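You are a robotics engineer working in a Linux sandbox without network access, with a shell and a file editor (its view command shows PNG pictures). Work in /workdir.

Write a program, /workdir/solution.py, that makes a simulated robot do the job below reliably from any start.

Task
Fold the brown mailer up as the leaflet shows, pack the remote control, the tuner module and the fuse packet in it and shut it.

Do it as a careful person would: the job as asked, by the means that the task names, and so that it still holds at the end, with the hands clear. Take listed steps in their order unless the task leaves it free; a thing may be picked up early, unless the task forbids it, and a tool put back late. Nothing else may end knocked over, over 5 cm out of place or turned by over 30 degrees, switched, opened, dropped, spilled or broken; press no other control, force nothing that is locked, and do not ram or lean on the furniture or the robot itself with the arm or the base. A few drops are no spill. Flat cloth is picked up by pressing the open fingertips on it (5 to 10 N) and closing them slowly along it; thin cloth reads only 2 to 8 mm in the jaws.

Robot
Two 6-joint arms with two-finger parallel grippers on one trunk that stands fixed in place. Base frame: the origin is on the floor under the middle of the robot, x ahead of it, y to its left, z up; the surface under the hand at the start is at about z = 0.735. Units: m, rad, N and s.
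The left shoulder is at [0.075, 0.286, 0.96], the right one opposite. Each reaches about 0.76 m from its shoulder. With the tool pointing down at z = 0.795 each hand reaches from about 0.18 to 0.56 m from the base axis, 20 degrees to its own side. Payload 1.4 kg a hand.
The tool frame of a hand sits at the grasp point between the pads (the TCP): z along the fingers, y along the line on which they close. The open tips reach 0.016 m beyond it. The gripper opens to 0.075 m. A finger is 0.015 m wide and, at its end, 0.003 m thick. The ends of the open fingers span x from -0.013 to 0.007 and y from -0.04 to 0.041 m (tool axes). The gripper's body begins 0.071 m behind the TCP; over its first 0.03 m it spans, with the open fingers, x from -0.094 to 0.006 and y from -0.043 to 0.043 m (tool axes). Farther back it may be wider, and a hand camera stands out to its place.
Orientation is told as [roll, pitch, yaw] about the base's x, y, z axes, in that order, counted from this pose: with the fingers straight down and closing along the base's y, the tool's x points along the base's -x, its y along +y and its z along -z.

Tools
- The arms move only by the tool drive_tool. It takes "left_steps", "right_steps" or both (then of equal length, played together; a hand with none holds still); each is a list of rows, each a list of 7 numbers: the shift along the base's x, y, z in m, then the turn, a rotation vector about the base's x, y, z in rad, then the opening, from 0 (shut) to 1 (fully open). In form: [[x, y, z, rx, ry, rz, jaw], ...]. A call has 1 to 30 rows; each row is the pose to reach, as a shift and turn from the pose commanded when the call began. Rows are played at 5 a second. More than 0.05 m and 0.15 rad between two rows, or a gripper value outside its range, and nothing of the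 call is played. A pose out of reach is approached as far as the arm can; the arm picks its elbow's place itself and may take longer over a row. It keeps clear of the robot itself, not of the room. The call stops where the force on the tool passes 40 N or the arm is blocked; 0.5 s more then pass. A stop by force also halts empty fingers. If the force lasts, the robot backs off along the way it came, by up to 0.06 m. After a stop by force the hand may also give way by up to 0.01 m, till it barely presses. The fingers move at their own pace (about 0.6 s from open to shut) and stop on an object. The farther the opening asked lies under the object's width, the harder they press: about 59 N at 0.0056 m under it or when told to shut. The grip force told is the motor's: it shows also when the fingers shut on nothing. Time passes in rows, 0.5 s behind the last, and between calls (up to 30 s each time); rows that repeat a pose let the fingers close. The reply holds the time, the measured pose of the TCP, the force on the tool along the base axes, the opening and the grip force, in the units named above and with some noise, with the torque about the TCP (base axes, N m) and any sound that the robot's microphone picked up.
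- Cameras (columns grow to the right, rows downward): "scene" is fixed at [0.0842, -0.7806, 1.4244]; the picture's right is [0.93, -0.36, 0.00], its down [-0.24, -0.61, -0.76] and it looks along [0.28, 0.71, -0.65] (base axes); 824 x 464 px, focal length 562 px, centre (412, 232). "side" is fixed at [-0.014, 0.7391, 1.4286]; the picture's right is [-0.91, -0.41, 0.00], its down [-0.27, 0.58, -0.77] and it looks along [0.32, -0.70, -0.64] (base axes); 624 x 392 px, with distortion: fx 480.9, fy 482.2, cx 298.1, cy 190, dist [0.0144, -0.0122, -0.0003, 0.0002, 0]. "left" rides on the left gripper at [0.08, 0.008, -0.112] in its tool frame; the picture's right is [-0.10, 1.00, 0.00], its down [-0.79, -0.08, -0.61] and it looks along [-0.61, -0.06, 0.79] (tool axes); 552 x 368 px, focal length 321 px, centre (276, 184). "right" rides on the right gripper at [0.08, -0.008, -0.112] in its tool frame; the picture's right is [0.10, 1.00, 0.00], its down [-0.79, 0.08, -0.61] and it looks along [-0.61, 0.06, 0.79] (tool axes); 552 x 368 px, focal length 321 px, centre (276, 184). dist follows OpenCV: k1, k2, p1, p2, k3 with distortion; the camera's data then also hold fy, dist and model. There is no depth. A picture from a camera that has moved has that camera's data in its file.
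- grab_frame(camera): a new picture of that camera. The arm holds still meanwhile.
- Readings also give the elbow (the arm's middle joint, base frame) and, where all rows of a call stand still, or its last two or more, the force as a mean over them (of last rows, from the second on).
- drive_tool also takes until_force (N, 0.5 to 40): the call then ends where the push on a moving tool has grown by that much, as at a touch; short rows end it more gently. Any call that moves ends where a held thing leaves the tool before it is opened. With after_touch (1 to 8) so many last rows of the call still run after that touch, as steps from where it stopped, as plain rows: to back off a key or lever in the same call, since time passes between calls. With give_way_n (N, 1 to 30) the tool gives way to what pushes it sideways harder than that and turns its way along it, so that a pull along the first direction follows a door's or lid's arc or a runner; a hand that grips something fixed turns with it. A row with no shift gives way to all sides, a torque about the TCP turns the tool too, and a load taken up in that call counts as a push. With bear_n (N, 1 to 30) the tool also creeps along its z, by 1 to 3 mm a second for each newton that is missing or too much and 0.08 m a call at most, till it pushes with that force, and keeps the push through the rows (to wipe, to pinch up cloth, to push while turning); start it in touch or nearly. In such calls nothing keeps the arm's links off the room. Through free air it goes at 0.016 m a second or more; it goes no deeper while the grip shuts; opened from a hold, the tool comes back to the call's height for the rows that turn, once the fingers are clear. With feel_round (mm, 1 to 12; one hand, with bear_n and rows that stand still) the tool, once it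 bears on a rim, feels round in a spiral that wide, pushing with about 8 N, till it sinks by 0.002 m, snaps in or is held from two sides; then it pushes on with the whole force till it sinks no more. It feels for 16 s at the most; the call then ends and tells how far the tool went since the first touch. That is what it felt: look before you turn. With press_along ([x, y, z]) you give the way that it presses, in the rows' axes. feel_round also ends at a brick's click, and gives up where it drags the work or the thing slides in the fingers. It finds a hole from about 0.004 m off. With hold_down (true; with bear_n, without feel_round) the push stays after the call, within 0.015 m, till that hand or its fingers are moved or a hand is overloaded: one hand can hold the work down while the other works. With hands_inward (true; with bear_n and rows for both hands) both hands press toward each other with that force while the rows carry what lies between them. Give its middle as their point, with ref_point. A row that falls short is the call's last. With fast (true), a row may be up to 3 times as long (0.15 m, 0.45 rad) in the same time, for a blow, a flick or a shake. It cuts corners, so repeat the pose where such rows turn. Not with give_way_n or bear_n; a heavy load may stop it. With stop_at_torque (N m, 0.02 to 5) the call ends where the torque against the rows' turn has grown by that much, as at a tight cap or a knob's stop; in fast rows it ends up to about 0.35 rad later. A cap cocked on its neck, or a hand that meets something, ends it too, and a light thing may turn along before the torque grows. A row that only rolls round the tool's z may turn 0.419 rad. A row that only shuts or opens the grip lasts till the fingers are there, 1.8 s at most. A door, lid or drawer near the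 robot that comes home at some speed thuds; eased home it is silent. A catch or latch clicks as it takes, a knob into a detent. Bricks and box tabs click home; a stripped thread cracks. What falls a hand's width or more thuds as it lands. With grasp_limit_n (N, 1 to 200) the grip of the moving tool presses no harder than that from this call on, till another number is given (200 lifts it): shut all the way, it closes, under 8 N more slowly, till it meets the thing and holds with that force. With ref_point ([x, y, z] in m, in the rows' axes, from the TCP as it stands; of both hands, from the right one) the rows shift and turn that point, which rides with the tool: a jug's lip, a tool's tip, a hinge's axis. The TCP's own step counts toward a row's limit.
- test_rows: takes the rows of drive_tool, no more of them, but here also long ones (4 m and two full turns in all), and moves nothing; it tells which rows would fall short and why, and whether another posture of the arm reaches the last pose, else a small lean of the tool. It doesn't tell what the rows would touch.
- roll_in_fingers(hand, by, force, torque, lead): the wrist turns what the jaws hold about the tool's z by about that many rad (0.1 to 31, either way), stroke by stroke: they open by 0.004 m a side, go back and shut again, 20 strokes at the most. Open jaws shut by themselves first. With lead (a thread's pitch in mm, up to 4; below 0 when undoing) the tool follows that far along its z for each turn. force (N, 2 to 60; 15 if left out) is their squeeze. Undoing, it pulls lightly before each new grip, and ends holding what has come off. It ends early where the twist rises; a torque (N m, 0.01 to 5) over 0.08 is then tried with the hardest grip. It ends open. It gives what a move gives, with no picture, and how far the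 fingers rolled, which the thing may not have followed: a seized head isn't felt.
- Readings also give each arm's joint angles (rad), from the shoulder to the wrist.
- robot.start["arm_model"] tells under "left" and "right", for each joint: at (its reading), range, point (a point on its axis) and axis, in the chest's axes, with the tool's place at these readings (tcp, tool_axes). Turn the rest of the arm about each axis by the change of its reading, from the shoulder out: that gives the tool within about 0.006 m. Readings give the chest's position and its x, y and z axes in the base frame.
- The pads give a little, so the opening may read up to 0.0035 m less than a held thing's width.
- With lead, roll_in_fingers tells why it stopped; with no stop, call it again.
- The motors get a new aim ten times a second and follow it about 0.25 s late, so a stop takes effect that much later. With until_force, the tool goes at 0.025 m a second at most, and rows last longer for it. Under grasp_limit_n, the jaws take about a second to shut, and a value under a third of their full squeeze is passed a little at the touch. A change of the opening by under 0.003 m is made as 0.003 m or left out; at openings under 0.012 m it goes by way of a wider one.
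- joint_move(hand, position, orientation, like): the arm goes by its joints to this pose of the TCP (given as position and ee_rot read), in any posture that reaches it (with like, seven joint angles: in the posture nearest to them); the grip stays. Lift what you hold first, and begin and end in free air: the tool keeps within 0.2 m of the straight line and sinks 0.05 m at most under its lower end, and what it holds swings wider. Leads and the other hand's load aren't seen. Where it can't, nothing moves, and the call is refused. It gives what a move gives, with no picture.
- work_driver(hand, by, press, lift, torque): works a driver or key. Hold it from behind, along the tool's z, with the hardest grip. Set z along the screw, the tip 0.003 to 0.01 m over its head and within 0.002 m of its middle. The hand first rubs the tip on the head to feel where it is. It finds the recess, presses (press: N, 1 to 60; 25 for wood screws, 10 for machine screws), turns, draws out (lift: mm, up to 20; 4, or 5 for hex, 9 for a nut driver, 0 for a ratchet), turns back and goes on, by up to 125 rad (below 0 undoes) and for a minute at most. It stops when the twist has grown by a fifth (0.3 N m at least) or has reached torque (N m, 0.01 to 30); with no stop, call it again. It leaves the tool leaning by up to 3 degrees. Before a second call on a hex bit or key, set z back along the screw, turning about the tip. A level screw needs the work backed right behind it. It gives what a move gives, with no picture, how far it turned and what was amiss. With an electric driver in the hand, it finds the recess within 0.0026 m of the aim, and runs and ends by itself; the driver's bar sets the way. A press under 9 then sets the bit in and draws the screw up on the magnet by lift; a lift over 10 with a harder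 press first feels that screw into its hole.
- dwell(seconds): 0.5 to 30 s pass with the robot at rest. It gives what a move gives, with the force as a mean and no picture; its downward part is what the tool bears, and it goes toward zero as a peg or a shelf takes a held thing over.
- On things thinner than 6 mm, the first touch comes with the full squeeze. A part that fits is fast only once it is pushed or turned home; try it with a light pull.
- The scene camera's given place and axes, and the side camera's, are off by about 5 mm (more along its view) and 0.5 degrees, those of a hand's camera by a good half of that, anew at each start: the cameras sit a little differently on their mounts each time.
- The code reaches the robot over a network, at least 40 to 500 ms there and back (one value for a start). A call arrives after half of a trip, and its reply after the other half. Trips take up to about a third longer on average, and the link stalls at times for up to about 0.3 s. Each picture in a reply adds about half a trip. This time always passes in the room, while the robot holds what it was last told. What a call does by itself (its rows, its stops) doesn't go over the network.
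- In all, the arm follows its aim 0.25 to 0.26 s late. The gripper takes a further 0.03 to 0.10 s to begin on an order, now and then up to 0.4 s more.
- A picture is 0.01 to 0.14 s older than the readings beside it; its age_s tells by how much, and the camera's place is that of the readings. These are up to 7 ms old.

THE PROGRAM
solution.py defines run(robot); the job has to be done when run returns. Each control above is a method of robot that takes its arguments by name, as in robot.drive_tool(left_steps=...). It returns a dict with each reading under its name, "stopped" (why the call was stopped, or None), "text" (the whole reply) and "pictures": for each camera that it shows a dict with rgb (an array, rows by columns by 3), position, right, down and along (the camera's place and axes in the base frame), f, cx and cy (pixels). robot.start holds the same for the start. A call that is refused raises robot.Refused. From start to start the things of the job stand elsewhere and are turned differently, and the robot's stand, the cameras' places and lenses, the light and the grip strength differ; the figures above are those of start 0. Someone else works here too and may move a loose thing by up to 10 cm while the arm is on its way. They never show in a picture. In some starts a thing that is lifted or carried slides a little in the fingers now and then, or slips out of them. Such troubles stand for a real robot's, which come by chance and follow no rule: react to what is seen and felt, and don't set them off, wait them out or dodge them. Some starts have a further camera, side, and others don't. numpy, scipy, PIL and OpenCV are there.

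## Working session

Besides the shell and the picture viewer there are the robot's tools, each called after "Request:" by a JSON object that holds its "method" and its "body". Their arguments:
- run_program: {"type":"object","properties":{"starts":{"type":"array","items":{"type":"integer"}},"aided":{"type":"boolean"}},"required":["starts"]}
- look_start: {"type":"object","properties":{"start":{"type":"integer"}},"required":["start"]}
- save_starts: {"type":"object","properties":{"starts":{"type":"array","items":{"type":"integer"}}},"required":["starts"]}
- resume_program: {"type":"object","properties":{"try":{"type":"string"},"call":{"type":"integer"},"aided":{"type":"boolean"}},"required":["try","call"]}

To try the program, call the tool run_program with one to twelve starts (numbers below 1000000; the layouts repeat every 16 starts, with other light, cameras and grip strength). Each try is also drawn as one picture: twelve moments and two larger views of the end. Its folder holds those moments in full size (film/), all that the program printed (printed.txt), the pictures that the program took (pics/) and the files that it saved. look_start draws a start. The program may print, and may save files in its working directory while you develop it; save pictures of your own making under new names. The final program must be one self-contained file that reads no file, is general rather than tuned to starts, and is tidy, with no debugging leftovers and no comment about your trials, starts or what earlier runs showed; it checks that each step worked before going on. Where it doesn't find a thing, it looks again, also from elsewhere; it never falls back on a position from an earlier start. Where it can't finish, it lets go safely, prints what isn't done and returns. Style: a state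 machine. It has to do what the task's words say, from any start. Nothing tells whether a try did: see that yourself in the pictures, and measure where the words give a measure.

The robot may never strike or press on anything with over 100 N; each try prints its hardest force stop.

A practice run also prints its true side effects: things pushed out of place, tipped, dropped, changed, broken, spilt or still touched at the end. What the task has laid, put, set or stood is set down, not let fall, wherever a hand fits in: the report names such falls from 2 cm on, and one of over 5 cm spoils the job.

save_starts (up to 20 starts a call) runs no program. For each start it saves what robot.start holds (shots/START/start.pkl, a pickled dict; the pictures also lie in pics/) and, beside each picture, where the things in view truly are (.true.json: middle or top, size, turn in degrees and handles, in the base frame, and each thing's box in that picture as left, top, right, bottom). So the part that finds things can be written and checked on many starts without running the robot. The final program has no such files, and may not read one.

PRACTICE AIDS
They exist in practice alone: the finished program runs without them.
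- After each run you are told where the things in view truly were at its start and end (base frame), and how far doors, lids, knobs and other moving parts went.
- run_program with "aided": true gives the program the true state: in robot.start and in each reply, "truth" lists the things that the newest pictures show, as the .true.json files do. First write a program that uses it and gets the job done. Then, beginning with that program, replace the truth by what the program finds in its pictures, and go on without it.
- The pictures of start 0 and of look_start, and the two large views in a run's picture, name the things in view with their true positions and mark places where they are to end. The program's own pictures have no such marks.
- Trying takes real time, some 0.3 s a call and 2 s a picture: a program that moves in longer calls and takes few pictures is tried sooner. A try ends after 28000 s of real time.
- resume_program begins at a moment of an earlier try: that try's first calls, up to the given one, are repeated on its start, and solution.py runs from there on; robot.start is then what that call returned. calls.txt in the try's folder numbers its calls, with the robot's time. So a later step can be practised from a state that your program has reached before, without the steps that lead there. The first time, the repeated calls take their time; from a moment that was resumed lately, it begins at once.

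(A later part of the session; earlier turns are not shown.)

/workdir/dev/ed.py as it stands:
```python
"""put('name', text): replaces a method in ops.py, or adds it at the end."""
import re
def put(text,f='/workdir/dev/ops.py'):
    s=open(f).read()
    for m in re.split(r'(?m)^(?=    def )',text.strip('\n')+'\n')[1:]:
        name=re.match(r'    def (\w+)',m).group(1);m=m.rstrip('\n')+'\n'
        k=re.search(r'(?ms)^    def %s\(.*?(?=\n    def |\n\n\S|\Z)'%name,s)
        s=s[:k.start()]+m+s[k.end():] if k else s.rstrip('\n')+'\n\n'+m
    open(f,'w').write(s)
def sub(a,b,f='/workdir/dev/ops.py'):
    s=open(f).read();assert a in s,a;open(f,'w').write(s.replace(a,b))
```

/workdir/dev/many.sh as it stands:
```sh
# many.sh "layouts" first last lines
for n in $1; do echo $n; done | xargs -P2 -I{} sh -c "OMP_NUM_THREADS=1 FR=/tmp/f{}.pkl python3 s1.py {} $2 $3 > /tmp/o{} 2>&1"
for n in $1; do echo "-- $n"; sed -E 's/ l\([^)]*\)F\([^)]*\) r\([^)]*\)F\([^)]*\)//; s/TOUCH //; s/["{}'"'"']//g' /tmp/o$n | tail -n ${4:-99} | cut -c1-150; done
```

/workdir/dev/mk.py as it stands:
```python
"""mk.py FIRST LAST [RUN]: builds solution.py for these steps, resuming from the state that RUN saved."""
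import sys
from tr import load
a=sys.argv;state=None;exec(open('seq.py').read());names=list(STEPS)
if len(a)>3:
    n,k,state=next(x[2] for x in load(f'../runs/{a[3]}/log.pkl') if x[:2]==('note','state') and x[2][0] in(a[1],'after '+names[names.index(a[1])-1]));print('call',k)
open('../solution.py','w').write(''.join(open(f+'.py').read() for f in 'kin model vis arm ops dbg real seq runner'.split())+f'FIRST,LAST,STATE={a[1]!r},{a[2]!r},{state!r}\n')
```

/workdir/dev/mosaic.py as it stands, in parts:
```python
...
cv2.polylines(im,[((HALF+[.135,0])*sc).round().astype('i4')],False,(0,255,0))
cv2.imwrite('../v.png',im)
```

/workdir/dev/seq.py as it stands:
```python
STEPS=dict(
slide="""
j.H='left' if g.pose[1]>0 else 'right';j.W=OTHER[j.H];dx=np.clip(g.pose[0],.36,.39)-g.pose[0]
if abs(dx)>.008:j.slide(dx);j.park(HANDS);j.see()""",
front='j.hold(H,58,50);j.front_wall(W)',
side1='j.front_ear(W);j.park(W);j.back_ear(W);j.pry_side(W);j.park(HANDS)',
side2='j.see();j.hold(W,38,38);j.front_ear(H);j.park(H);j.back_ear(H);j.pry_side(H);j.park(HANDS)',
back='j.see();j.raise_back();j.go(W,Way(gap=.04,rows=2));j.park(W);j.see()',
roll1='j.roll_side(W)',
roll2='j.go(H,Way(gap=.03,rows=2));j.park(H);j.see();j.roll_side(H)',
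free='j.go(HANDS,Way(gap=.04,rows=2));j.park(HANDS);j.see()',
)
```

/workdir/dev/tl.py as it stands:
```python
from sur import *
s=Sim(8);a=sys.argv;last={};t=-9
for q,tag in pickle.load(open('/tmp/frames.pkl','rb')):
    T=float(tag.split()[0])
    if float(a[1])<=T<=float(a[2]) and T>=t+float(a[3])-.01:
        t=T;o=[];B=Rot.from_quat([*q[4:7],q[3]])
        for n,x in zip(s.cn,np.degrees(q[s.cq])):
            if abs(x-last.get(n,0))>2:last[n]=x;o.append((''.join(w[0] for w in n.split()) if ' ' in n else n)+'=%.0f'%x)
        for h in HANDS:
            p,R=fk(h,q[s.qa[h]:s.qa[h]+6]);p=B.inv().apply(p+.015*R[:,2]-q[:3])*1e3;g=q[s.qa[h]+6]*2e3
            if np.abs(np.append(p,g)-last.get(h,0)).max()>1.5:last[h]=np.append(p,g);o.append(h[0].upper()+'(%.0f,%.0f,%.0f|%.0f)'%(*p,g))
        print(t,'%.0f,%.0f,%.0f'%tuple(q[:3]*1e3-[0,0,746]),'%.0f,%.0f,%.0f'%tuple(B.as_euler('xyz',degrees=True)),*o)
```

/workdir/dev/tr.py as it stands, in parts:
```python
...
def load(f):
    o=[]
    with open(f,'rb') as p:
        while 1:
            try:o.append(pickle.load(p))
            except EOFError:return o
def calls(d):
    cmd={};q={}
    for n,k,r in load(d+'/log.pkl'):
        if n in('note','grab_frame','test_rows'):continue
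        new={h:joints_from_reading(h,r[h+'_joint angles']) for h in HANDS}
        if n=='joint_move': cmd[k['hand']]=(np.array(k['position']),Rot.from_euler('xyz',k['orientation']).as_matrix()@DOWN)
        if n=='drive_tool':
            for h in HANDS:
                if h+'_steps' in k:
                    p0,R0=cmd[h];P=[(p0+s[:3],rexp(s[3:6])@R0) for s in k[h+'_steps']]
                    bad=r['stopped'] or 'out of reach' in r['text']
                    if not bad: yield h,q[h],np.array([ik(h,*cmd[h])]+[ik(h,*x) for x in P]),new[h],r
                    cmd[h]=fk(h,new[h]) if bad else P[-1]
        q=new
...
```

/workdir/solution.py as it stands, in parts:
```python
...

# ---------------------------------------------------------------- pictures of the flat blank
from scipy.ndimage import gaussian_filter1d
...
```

Request:
{"method": "run_program", "body": {"starts": [8,11,3,9], "aided": true}}

```text
start 8: the program ran to its end; ended at 210 s after 120 calls; force stops 0; side effects: pk mailer left inner is still touched; picture: runs/012_start8/film.png
truly, at the start (base frame, m): brown mailer middle [0.36, 0.005, 0.747], turned -90.0 degrees; remote control middle [0.419, 0.387, 0.754], turned -159.0 degrees; brown mailer inside top [0.364, 0.005, 0.749], turned -90.0 degrees; tuner module middle [0.575, -0.282, 0.754], turned 179.0 degrees; fuse packet middle [0.358, -0.346, 0.754], turned -142.0 degrees; brown mailer left front ear middle [0.269, 0.124, 0.747], turned to -0.0 degrees (shut 90.0, open 0.0); brown mailer right front ear middle [0.271, -0.116, 0.747], turned to -0.0 degrees (shut 90.0, open 0.0); brown mailer right wall top middle [0.362, -0.168, 0.747], turned to -0.0 degrees (shut 90.0, open 0.0); brown mailer right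 outer wall middle [0.361, -0.129, 0.747], turned to 0.0 degrees (shut 90.0, open 0.0); brown mailer right inner wall middle [0.362, -0.206, 0.747], turned to -0.0 degrees (shut 90.0, open 0.0); brown mailer front wall middle [0.269, 0.004, 0.747], turned to 0.0 degrees (shut 90.0, open 0.0); brown mailer left outer wall middle [0.359, 0.139, 0.747], turned to 0.0 degrees (shut 90.0, open 0.0); brown mailer left wall top middle [0.359, 0.178, 0.747], turned to -0.0 degrees (shut 90.0, open 0.0); brown mailer left inner wall middle [0.359, 0.216, 0.747], turned to -0.0 degrees (shut 90.0, open 0.0); brown mailer right back ear middle [0.452, -0.115, 0.747], turned to 0.0 degrees (shut 90.0, open 0.0); brown mailer left back ear middle [0.45, 0.125, 0.747], turned to 0.0 degrees (shut 90.0, open 0.0)
truly, at the end (base frame, m): brown mailer middle [0.399, -0.13, 0.748], turned -88.0 degrees; remote control middle [0.419, 0.387, 0.754], turned -159.0 degrees; brown mailer inside top [0.403, -0.13, 0.749], turned -88.0 degrees; tuner module middle [0.575, -0.282, 0.754], turned 179.0 degrees; fuse packet middle [0.355, -0.347, 0.754], turned -138.0 degrees; brown mailer left inner wall middle [0.392, 0.062, 0.778], turned to 60.8 degrees (shut 90.0, open 0.0); brown mailer front wall middle [0.333, -0.133, 0.782], turned to 73.9 degrees (shut 90.0, open 0.0); brown mailer left wall top middle [0.392, 0.042, 0.747], turned to 1.3 degrees (shut 90.0, open 0.0); brown mailer left outer wall middle [0.394, 0.004, 0.748], turned to -0.9 degrees (shut 90.0, open 0.0); brown mailer left front ear middle [0.33, -0.013, 0.781], turned to 2.6 degrees (shut 90.0, open 0.0); black work board middle [0.441, 0.005, 0.74], turned -90.0 degrees; brown mailer back wall middle [0.484,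 -0.127, 0.769], turned to 37.2 degrees (shut 90.0, open 0.0); brown mailer left back ear middle [0.465, -0.024, 0.788], turned to 69.5 degrees (shut 90.0, open 0.0); brown mailer right front ear middle [0.339, -0.253, 0.78], turned to 1.1 degrees (shut 90.0, open 0.0); brown mailer right back ear middle [0.473, -0.231, 0.787], turned to 69.7 degrees (shut 90.0, open 0.0); brown mailer right outer wall middle [0.405, -0.264, 0.747], turned to 0.2 degrees (shut 90.0, open 0.0)
truly, parts that move: brown mailer left front ear turns from 90 (shut) to 0 (open) degrees: -0 at the start, -2.8 to 4.4 on the way, 2.6 at the end; brown mailer right front ear turns from 90 (shut) to 0 (open) degrees: -0 at the start, -2.8 to 3.6 on the way, 1.1 at the end; brown mailer right wall top turns from 90 (shut) to 0 (open) degrees: -0 at the start, -0 to 14.8 on the way, 6.5 at the end; brown mailer right outer wall turns from 90 (shut) to 0 (open) degrees: 0 at the start, -0.3 to 2.3 on the way, 0.2 at the end; brown mailer right inner wall turns from 90 (shut) to 0 (open) degrees: -0 at the start, -0 to 121.2 on the way, 60.4 at the end; brown mailer front wall turns from 90 (shut) to 0 (open) degrees: 0 at the start, 0 to 136.2 on the way, 73.9 at the end; brown mailer left outer wall turns from 90 (shut) to 0 (open) degrees: 0 at the start, -0.9 to 2.7 on the way, -0.9 at the end; brown mailer left wall top turns from 90 (shut) to 0 (open) degrees: -0 at the start, -0 to 13.4 on the way, 1.3 at the end

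start 11: the program ran to its end; ended at 226 s after 120 calls; force stops 0; side effects: pk mailer right inner is still touched; picture: runs/012_start11/film.png
truly, at the start (base frame, m): brown mailer middle [0.361, -0.005, 0.747], turned -89.0 degrees; remote control middle [0.348, 0.371, 0.754], turned 121.0 degrees; brown mailer inside top [0.365, -0.004, 0.749], turned -89.0 degrees; tuner module middle [0.524, -0.369, 0.754], turned 142.0 degrees; fuse packet middle [0.392, -0.407, 0.754], turned 145.0 degrees; brown mailer left inner wall middle [0.359, 0.207, 0.747], turned to -0.0 degrees (shut 90.0, open 0.0); brown mailer left wall top middle [0.359, 0.168, 0.747], turned to -0.0 degrees (shut 90.0, open 0.0); brown mailer left outer wall middle [0.359, 0.129, 0.747], turned to 0.0 degrees (shut 90.0, open 0.0); brown mailer left front ear middle [0.269, 0.115, 0.747], turned to -0.0 degrees (shut 90.0, open 0.0); brown mailer left back ear middle [0.45, 0.116, 0.747], turned to 0.0 degrees (shut 90.0, open 0.0); brown mailer right inner wall middle [0.363, -0.216, 0.747], turned to -0.0 degrees (shut 90.0, open 0.0)
truly, at the end (base frame, m): brown mailer middle [0.414, 0.119, 0.748], turned -95.0 degrees; remote control middle [0.348, 0.371, 0.754], turned 121.0 degrees; brown mailer inside top [0.418, 0.119, 0.749], turned -95.0 degrees; tuner module middle [0.524, -0.369, 0.754], turned 142.0 degrees; fuse packet middle [0.392, -0.407, 0.754], turned 145.0 degrees; brown mailer front wall middle [0.345, 0.125, 0.781], turned to 67.7 degrees (shut 90.0, open 0.0); brown mailer right inner wall middle [0.399, -0.065, 0.783], turned to 65.9 degrees (shut 90.0, open 0.0); brown mailer right wall top middle [0.4, -0.053, 0.749], turned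 to 7.6 degrees (shut 90.0, open 0.0); brown mailer right outer wall middle [0.403, -0.014, 0.748], turned to 0.7 degrees (shut 90.0, open 0.0); brown mailer right front ear middle [0.335, 0.006, 0.78], turned to 1.0 degrees (shut 90.0, open 0.0); black work board middle [0.441, -0.004, 0.74], turned -89.0 degrees; brown mailer right back ear middle [0.473, 0.011, 0.787], turned to 70.9 degrees (shut 90.0, open 0.0); brown mailer back wall middle [0.498, 0.112, 0.77], turned to 39.0 degrees (shut 90.0, open 0.0); brown mailer left front ear middle [0.357, 0.245, 0.78], turned to 3.2 degrees (shut 90.0, open 0.0); brown mailer left outer wall middle [0.426, 0.253, 0.748], turned to 0.0 degrees (shut 90.0, open 0.0); brown mailer left back ear middle [0.491, 0.217, 0.787], turned to 69.4 degrees (shut 90.0, open 0.0)
truly, parts that move: brown mailer left inner wall turns from 90 (shut) to 0 (open) degrees: -0 at the start, -0 to 122.3 on the way, 61.8 at the end; brown mailer left wall top turns from 90 (shut) to 0 (open) degrees: -0 at the start, -0 to 17.1 on the way, 7.1 at the end; brown mailer left outer wall turns from 90 (shut) to 0 (open) degrees: 0 at the start, 0 to 2.8 on the way, 0 at the end; brown mailer left front ear turns from 90 (shut) to 0 (open) degrees: -0 at the start, -2.7 to 3.4 on the way, 3.2 at the end; brown mailer left back ear turns from 90 (shut) to 0 (open) degrees: 0 at the start, 0 to 88.6 on the way, 69.4 at the end; brown mailer right inner wall turns from 90 (shut) to 0 (open) degrees: -0 at the start, -0 to 73.3 on the way, 65.9 at the end; brown mailer right outer wall turns from 90 (shut) to 0 (open) degrees: 0 at the start, 0 to 2.3 on the way, 0.7 at the end; brown mailer right front ear turns from 90 (shut) to 0 (open) degrees: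 -0 at the start, -2.7 to 3.7 on the way, 1 at the end

start 3: the program ran to its end; ended at 26 s after 20 calls; force stops 1, the hardest at 40 N; side effects: pk mailer is still touched; pk mailer back is still touched; picture: runs/012_start3/film.png
truly, at the start (base frame, m): brown mailer middle [0.362, 0.1, 0.747], turned -90.0 degrees; remote control middle [0.403, 0.491, 0.754], turned 94.0 degrees; brown mailer inside top [0.366, 0.1, 0.749], turned -90.0 degrees; tuner module middle [0.561, -0.256, 0.754], turned 95.0 degrees; fuse packet middle [0.282, -0.236, 0.754], turned 47.0 degrees; brown mailer right wall top middle [0.362, -0.073, 0.747], turned to -0.0 degrees (shut 90.0, open 0.0); brown mailer right inner wall middle [0.362, -0.111, 0.747], turned to -0.0 degrees (shut 90.0, open 0.0); brown mailer left outer wall middle [0.362, 0.234, 0.747], turned to 0.0 degrees (shut 90.0, open 0.0); brown mailer right outer wall middle [0.362, -0.034, 0.747], turned to 0.0 degrees (shut 90.0, open 0.0); brown mailer left front ear middle [0.271, 0.22, 0.747], turned to -0.0 degrees (shut 90.0, open 0.0); brown mailer left wall top middle [0.362, 0.273, 0.747], turned to -0.0 degrees (shut 90.0, open 0.0); brown mailer right front ear middle [0.271, -0.02, 0.747], turned to -0.0 degrees (shut 90.0, open 0.0); brown mailer left back ear middle [0.453, 0.221, 0.747], turned to 0.0 degrees (shut 90.0, open 0.0); brown mailer left inner wall middle [0.362, 0.311, 0.747], turned to -0.0 degrees (shut 90.0, open 0.0); brown mailer front wall middle [0.27, 0.1, 0.747], turned to 0.0 degrees (shut 90.0, open 0.0); brown mailer back wall middle [0.454, 0.1, 0.747], turned to -0.0 degrees (shut 90.0, open 0.0)
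truly, at the end (base frame, m): brown mailer middle [0.362, 0.1, 0.747], turned -90.0 degrees; remote control middle [0.403, 0.491, 0.754], turned 94.0 degrees; brown mailer inside top [0.366, 0.1, 0.749], turned -90.0 degrees; tuner module middle [0.561, -0.256, 0.754], turned 95.0 degrees; fuse packet middle [0.282, -0.236, 0.754], turned 47.0 degrees; black work board middle [0.442, 0.1, 0.74], turned -90.0 degrees; brown mailer right front ear middle [0.271, -0.02, 0.747], turned to -0.0 degrees (shut 90.0, open 0.0); brown mailer back wall middle [0.454, 0.1, 0.747], turned to -0.0 degrees (shut 90.0, open 0.0); brown mailer left back ear middle [0.453, 0.221, 0.747], turned to 0.1 degrees (shut 90.0, open 0.0); brown mailer front wall middle [0.27, 0.1, 0.747], turned to -0.0 degrees (shut 90.0, open 0.0); brown mailer left outer wall middle [0.362, 0.234, 0.747], turned to 0.0 degrees (shut 90.0, open 0.0); brown mailer left wall top middle [0.362, 0.273, 0.747], turned to -0.0 degrees (shut 90.0, open 0.0); brown mailer left lid wing middle [0.544, 0.214, 0.747], turned to 0.0 degrees (shut 90.0, open 0.0); brown mailer lid middle [0.544, 0.1, 0.747], turned to 0.0 degrees (shut 90.0, open 0.0); brown mailer right outer wall middle [0.362, -0.034, 0.747], turned to -0.0 degrees (shut 90.0, open 0.0); brown mailer left front ear middle [0.271, 0.22, 0.747], turned to 0.0 degrees (shut 90.0, open 0.0)
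truly, parts that move: brown mailer right wall top turns from 90 (shut) to 0 (open) degrees: -0 at the start, -0 to -0 on the way, -0 at the end; brown mailer right inner wall turns from 90 (shut) to 0 (open) degrees: -0 at the start, -0 to -0 on the way, -0 at the end; brown mailer left outer wall turns from 90 (shut) to 0 (open) degrees: 0 at the start, 0 to 0 on the way, 0 at the end; brown mailer right outer wall turns from 90 (shut) to 0 (open) degrees: 0 at the start, 0 to 0 on the way, -0 at the end; brown mailer left front ear turns from 90 (shut) to 0 (open) degrees: -0 at the start, -0 to -0 on the way, 0 at the end; brown mailer left wall top turns from 90 (shut) to 0 (open) degrees: -0 at the start, -0 to -0 on the way, -0 at the end; brown mailer right front ear turns from 90 (shut) to 0 (open) degrees: -0 at the start, -0 to -0 on the way, -0 at the end; brown mailer left back ear turns from 90 (shut) to 0 (open) degrees: 0 at the start, 0 to 0.1 on the way, 0.1 at the end

start 9: the program ran to its end; ended at 201 s after 126 calls; force stops 0; side effects: none; picture: runs/012_start9/film.png
truly, at the start (base frame, m): brown mailer middle [0.417, -0.02, 0.747], turned -90.0 degrees; remote control middle [0.446, 0.368, 0.754], turned -163.0 degrees; brown mailer inside top [0.421, -0.02, 0.749], turned -90.0 degrees; tuner module middle [0.62, -0.247, 0.754], turned -112.0 degrees; fuse packet middle [0.543, -0.434, 0.754], turned 12.0 degrees; brown mailer left front ear middle [0.326, 0.1, 0.747], turned to -0.0 degrees (shut 90.0, open 0.0); brown mailer front wall middle [0.325, -0.02, 0.747], turned to 0.0 degrees (shut 90.0, open 0.0); brown mailer left outer wall middle [0.417, 0.114, 0.747], turned to 0.0 degrees (shut 90.0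, open 0.0); brown mailer left wall top middle [0.417, 0.153, 0.747], turned to -0.0 degrees (shut 90.0, open 0.0); brown mailer left inner wall middle [0.417, 0.191, 0.747], turned to -0.0 degrees (shut 90.0, open 0.0); brown mailer right front ear middle [0.326, -0.14, 0.747], turned to -0.0 degrees (shut 90.0, open 0.0); brown mailer left back ear middle [0.508, 0.1, 0.747], turned to 0.0 degrees (shut 90.0, open 0.0); black work board middle [0.497, -0.02, 0.74], turned -90.0 degrees; brown mailer back wall middle [0.509, -0.02, 0.747], turned to -0.0 degrees (shut 90.0, open 0.0); brown mailer right outer wall middle [0.417, -0.154, 0.747], turned to 0.0 degrees (shut 90.0, open 0.0); brown mailer right inner wall middle [0.417, -0.231, 0.747], turned to -0.0 degrees (shut 90.0, open 0.0)
truly, at the end (base frame, m): brown mailer middle [0.372, 0.149, 0.747], turned -91.0 degrees; remote control middle [0.446, 0.368, 0.754], turned -163.0 degrees; brown mailer inside top [0.376, 0.149, 0.749], turned -91.0 degrees; tuner module middle [0.62, -0.247, 0.754], turned -112.0 degrees; fuse packet middle [0.543, -0.434, 0.754], turned 12.0 degrees; brown mailer left inner wall middle [0.376, 0.339, 0.781], turned to 59.7 degrees (shut 90.0, open 0.0); brown mailer right inner wall middle [0.367, -0.052, 0.773], turned to 23.6 degrees (shut 90.0, open 0.0); brown mailer right front ear middle [0.303, 0.031, 0.78], turned to 4.4 degrees (shut 90.0, open 0.0); brown mailer left front ear middle [0.307, 0.271, 0.78], turned to 0.8 degrees (shut 90.0, open 0.0); brown mailer right wall top middle [0.368, -0.023, 0.749], turned to 18.4 degrees (shut 90.0, open 0.0); brown mailer left wall top middle [0.376, 0.322, 0.749], turned to 6.0 degrees (shut 90.0, open 0.0); brown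 mailer right outer wall middle [0.368, 0.015, 0.747], turned to -0.0 degrees (shut 90.0, open 0.0); brown mailer left outer wall middle [0.375, 0.283, 0.748], turned to 0.6 degrees (shut 90.0, open 0.0); brown mailer left back ear middle [0.442, 0.251, 0.787], turned to 70.4 degrees (shut 90.0, open 0.0); brown mailer right back ear middle [0.437, 0.045, 0.787], turned to 71.0 degrees (shut 90.0, open 0.0); brown mailer left lid wing middle [0.529, 0.259, 0.825], turned to 0.2 degrees (shut 90.0, open 0.0)
truly, parts that move: brown mailer left front ear turns from 90 (shut) to 0 (open) degrees: -0 at the start, -1.2 to 2.7 on the way, 0.8 at the end; brown mailer front wall turns from 90 (shut) to 0 (open) degrees: 0 at the start, 0 to 135.2 on the way, 70.6 at the end; brown mailer left outer wall turns from 90 (shut) to 0 (open) degrees: 0 at the start, 0 to 2.4 on the way, 0.6 at the end; brown mailer left wall top turns from 90 (shut) to 0 (open) degrees: -0 at the start, -0.1 to 15.2 on the way, 6 at the end; brown mailer left inner wall turns from 90 (shut) to 0 (open) degrees: -0 at the start, -0 to 123.5 on the way, 59.7 at the end; brown mailer right front ear turns from 90 (shut) to 0 (open) degrees: -0 at the start, -1.2 to 6.1 on the way, 4.4 at the end; brown mailer left back ear turns from 90 (shut) to 0 (open) degrees: 0 at the start, 0 to 89.6 on the way, 70.4 at the end; brown mailer back wall turns from 90 (shut) to 0 (open) degrees: -0 at the start, -0 to 90.3 on the way, 38.8 at the end
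```

```bash
cd /workdir; cut -c1-150 runs/012_start8/log.txt; for s in 11 9 3; do echo "-- $s"; sed -E 's/ l\([^)]*\)F\([^)]*\) r\([^)]*\)F\([^)]*\)//' runs/012_start$s/log.txt | grep -v == | cut -c1-250; done
```

```text
13 offset (-8,10,0)
17 == slide 15
17 == front 15
28 front_wall l(-5,4,-8)F(0,-0,21) r(5,-2,-3)F(0,-0,1) (366,2,0) 3 front=6
34 front_wall l(-5,4,-8)F(2,1,21) r(0,2,0)F(1,1,-0) (366,2,0) 3 front=25
44 front_wall l(-5,4,-8)F(-0,1,22) r(-1,2,-1)F(2,1,0) (367,2,0) 3 front=76
44 == side1 29
52 front_ear l(-5,4,-8)F(1,-1,20) r(-25,13,2)F(-1,2,0) (367,2,0) 4 rfe=4 front=113
63 back_ear l(-4,4,-8)F(-0,0,21) r(2,-4,-3)F(3,2,-0) (367,2,0) 4 front=76 rbe=17
71 back_ear l(-4,4,-8)F(1,0,21) r(-2,-1,0)F(-0,0,-1) (367,2,0) 4 rbe=89
80 pry_side l(-4,4,-8)F(0,0,21) r(-1,-2,-4)F(-0,0,1) (367,2,0) 4 rt=5 ri=24
84 == side2 50
84 <module> l(-3,0,-0)F(1,-0,-1) r(0,0,-1)F(2,1,-0) (367,2,0) 4 
98 front_ear l(-25,-7,1)F(-2,-4,0) r(-7,0,-5)F(-2,-3,24) (368,2,0) 4 lfe=4 front=111
108 back_ear l(0,3,-5)F(4,-2,-1) r(-7,0,-5)F(-2,-3,24) (368,2,0) 4 front=76 lbe=22
117 back_ear l(-2,1,-1)F(-1,-1,-2) r(-6,1,-5)F(-2,-1,25) (368,2,0) 4 lbe=87
126 pry_side l(0,1,-3)F(-0,0,1) r(-7,0,-5)F(-2,-2,25) (368,2,0) 4 lt=3 li=25
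130 == back 75
130 <module> l(-2,-0,-1)F(2,-1,1) r(-4,0,-1)F(3,0,-0) (368,2,0) 4 
152 raise_back l(-2,-1,0)F(-3,-0,-1) r(-9,2,-11)F(1,2,-0) (392,1,1) 0 rbe=69 lbe=69 back=26
168 raise_back l(-2,-0,-1)F(-2,0,1) r(3,1,4)F(-1,-1,0) (400,0,3) 1 rfe=1 back=39
173 raise_back l(-11,1,-11)F(3,-1,5) r(-7,1,-7)F(0,1,1) (395,2,1) 2 
178 <module> l(-11,1,-11)F(2,-2,4) r(-4,-0,-2)F(-2,-0,-0) (395,2,0) 2 back=89
178 == roll1 104
191 roll_side l(-11,1,-11)F(2,0,4) r(-3,2,-2)F(1,2,-1) (393,3,0) 1 ri=60
192 == roll2 110
197 <module> l(-2,-0,0)F(-2,0,0) r(-11,-3,-7)F(-0,0,-0) (395,3,12) 2 back=39
209 ! stopped in row 18 (left hand): the held thing left the tool; the commanded pose is now the measured one
209 TROUBLE Trouble('a move was cut short') ['roll_side', 'go', 'move']
209 run l(-0,-3,2)F(-2,1,4) r(0,0,0)F(0,0,-1) (400,-130,0) 2 li=55
-- 11
16 offset (-12,-10,-17)
26 slide (373,-4,0) 2 
31 <module> (373,-4,0) 2 
42 front_wall (378,-2,0) -1 front=6
49 front_wall (378,-2,0) -1 front=24
60 front_wall (378,-2,0) -1 front=76
69 front_ear (379,-2,0) -1 lfe=3 front=116
80 back_ear (379,-2,0) -1 lbe=20 front=76
90 back_ear (379,-2,0) -1 lbe=88
99 pry_side (379,-2,0) -1 li=21 lt=5
104 <module> (379,-2,0) -1 
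119 front_ear (379,-2,0) -1 rfe=4 front=113
131 back_ear (380,-2,0) -1 rfe=1 rbe=20 front=76
140 back_ear (380,-2,0) -1 rbe=90
150 pry_side (380,-2,0) -1 ri=25 rt=4
155 <module> (380,-2,0) -1 
178 raise_back (393,-2,1) 1 lbe=69 rbe=69 back=30
184 raise_back (392,-2,0) 1 
190 <module> (392,-2,0) 1 back=91
204 roll_side (408,-3,0) -7 li=122 rbe=64
211 <module> (408,-3,0) -7 li=62 rbe=70 front=73
225 ! stopped in row 18 (right hand): the held thing left the tool; the commanded pose is now the measured one
225 TROUBLE Trouble('a move was cut short') ['roll_side', 'go', 'move']
225 run (414,119,1) -5 ri=66 front=68 back=39 rt=8
-- 9
14 offset (-2,-7,0)
22 slide (394,-19,0) 0 
26 <module> (394,-19,0) 0 
36 front_wall (399,-17,0) -3 front=3
41 front_wall (400,-17,0) -3 front=22
52 front_wall (400,-17,0) -3 front=75
59 front_ear (400,-17,0) -3 lfe=3 front=116
70 back_ear (401,-17,0) -3 front=75 lbe=18
78 back_ear (401,-17,0) -3 lbe=89
86 pry_side (401,-17,0) -3 lt=4 li=22
90 <module> (401,-17,0) -3 
103 front_ear (401,-17,0) -3 front=110 rfe=5
113 back_ear (401,-17,0) -3 front=75 rbe=19
122 back_ear (401,-17,0) -3 rbe=88
130 pry_side (401,-17,0) -3 ri=23 rt=5
134 <module> (401,-17,0) -3 
155 raise_back (386,-15,1) 0 lbe=69 back=28 rbe=69
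159 raise_back (386,-14,0) 1 
164 <module> (386,-14,0) 1 back=90
176 roll_side (385,-15,0) 2 li=62
182 <module> (385,-15,0) 2 front=72 back=41
194 roll_side (372,149,0) -1 lt=12 rt=18
201 <module> (372,149,0) -1 lt=6
-- 3
14 offset (2,11,0)
25 ! stopped in row 13 (right hand): the force on the tool passed its limit at 40 N (the readings are from after the stop); the commanded pose is now the measured one
25 TROUBLE Trouble('a move was cut short') ['front_wall', 'pry', 'go', 'move']
25 run (362,100,0) 0 
```

```bash
cd /workdir/dev
cat > pv.py <<'E'
"""pv.py RUN t1 t2 ...: the pictures taken nearest to these times."""
from tr import *
L=[(r.get('t'),k['camera'],r['pictures'][k['camera']]['rgb']) if n=='grab_frame' else (r.get('t'),None,None) for n,k,r in load('../runs/'+sys.argv[1]+'/log.pkl') if n!='note']
P=[];t=0
for T,c,im in L:
    t=T or t
    if c:P.append((t,c,im))
rows=[]
for t in map(float,sys.argv[2:]):
    row=[]
    for cam in('scene','left','right'):
        T,c,im=min((p for p in P if p[1]==cam),key=lambda p:abs(p[0]-t))
        im=cv2.resize(im[40:374,170:670] if cam=='scene' else im,(450,300),interpolation=cv2.INTER_AREA)[...,::-1].copy();cv2.putText(im,'%.0f %s'%(T,c),(4,14),0,.5,(0,255,255),1);row.append(im)
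    rows.append(np.hstack(row))
cv2.imwrite('../v.png',np.vstack(rows))
E
python3 pv.py 012_start11 69 190 204
```

```text
(no output)
```

View /workdir/v.png

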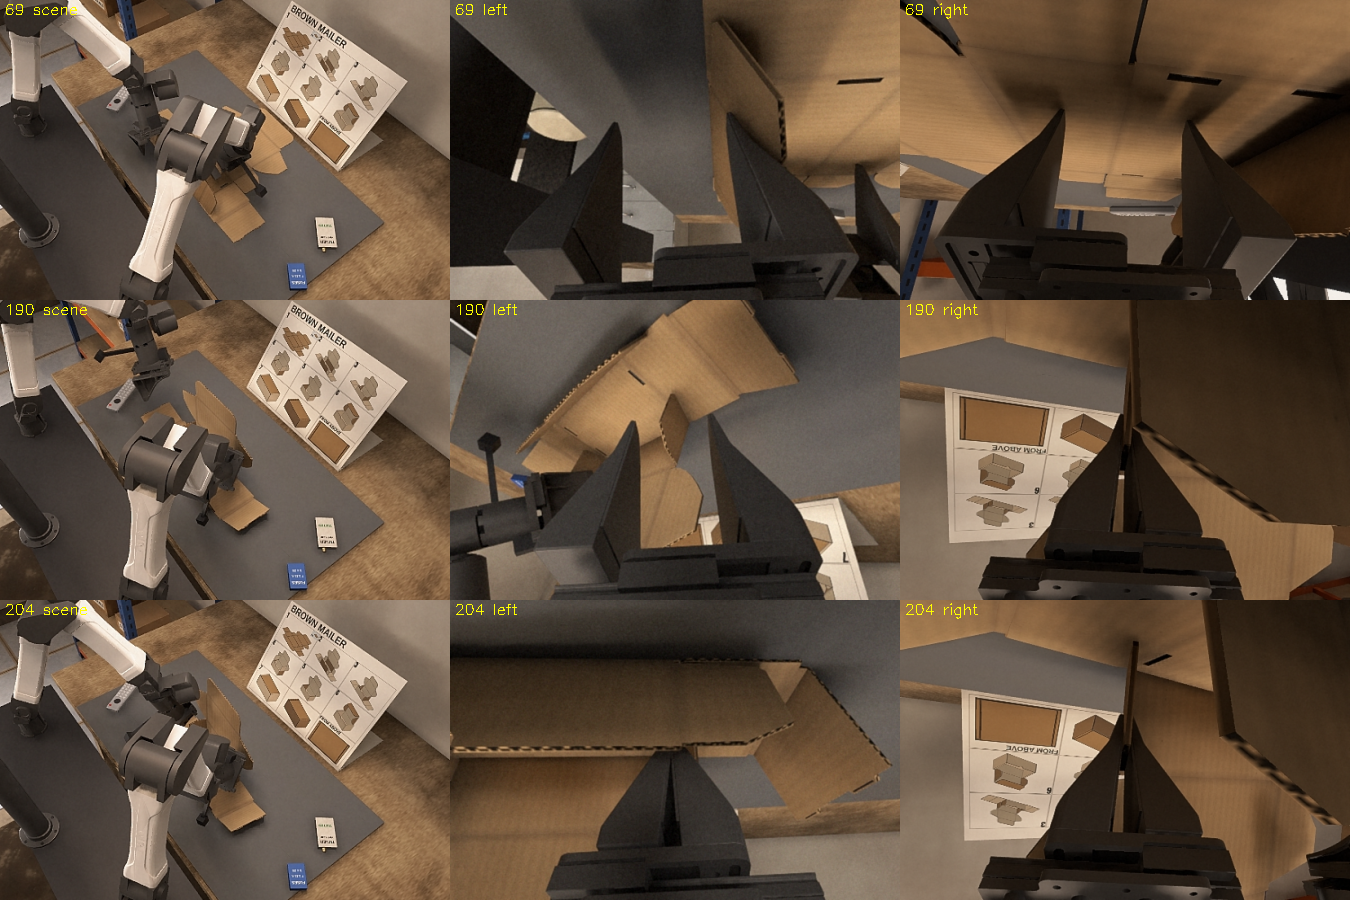

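```bash
cd /workdir/dev && python3 - <<'E'
from tr import *
L=load('../runs/012_start3/log.pkl')
D=[x for x in L if x[0]=='drive_tool']
print(D[-1][2]['text'][:900]);print((np.array(D[-1][1]['right_steps'])*1e3)[4:17])
print([ (h,a[2]*1e3) for h,a in [x for x in L if x[1]=='see'][-1][2]['arms'].items()])
E
python3 pv.py 012_start3 25
```

```text
t: 25.2
left_position: [0.4204, 0.1553, 0.764]
left_ee_rot: [0.017, -0.569, -1.635]
left_contact_force: [0.0, 3.1, 5.8]
left_moment: [0.01, -0.04, 0.05]
left_finger_gap: 0.0691
left_gripper_force: 1.9
left_joint angles: [0.25, 0.637, 0.0, 1.92, 0.447, 1.016, -1.34]
left_elbow: [0.232, 0.2561, 1.172]
right_position: [0.222, 0.0272, 0.7668]
right_ee_rot: [0.185, -0.183, 1.527]
right_contact_force: [-0.2, -0.4, 0.1]
right_moment: [-0.02, 0.02, -0.01]
right_finger_gap: 0.0
right_gripper_force: 0.1
right_joint angles: [1.054, 0.682, 0.0, 1.794, 0.586, 1.323, -0.48]
right_elbow: [0.1522, -0.138, 1.165]
right joints allow a turn about the tool's z of: [2.618, -0.349]
chest position: [-0.0002, 0.0002, 0.9599]
chest axes: [[1.0, 0.0, 0.0001], [0.0, 1.0, 0.0], [-0.0001, 0.0, 1.0]]
stops so far: 1, the hardest at 40 N
stopped in row 13 (right hand): the force on the tool passed its limit at 40 N (t
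[[ -39.   91.  -61.  -99.  -96.  566.  429.]
 [ -57.  110.  -75. -111. -112.  692.  286.]
 [ -77.  129.  -89. -121. -127.  818.  143.]
 [ -99.  145. -104. -131. -144.  945.    0.]
 [-107.  134. -124. -145. -109.  929.    0.]
 [-107.  134. -136. -145. -109.  929.    0.]
 [-109.  128. -152. -163.  -96.  933.    0.]
 [ -90.  127. -143. -175. -104.  917.    0.]
 [ -76.  132. -143. -171. -140.  913.    0.]
 [ -48.  140. -137. -187. -249.  890.    0.]
 [ -20.  148. -130. -206. -355.  861.    0.]
 [ -19.  151. -125. -197. -363.  859.    0.]
 [ -14.  157.  -90. -169. -412.  848.    0.]]
[('left', array([  6.,  -5.,  -1.,  -4., -11.,  39.,  -2.,  11.,  -3.,   1.,  -1.,  -1.,   1.,   4.,   1.])), ('right', array([ -1.,   3.,  -3., -22., -22.,  21.,  -7.,  15.,  -2.,  -2.,   2.,   2.,  -1.,  -1.,   2.]))]
```

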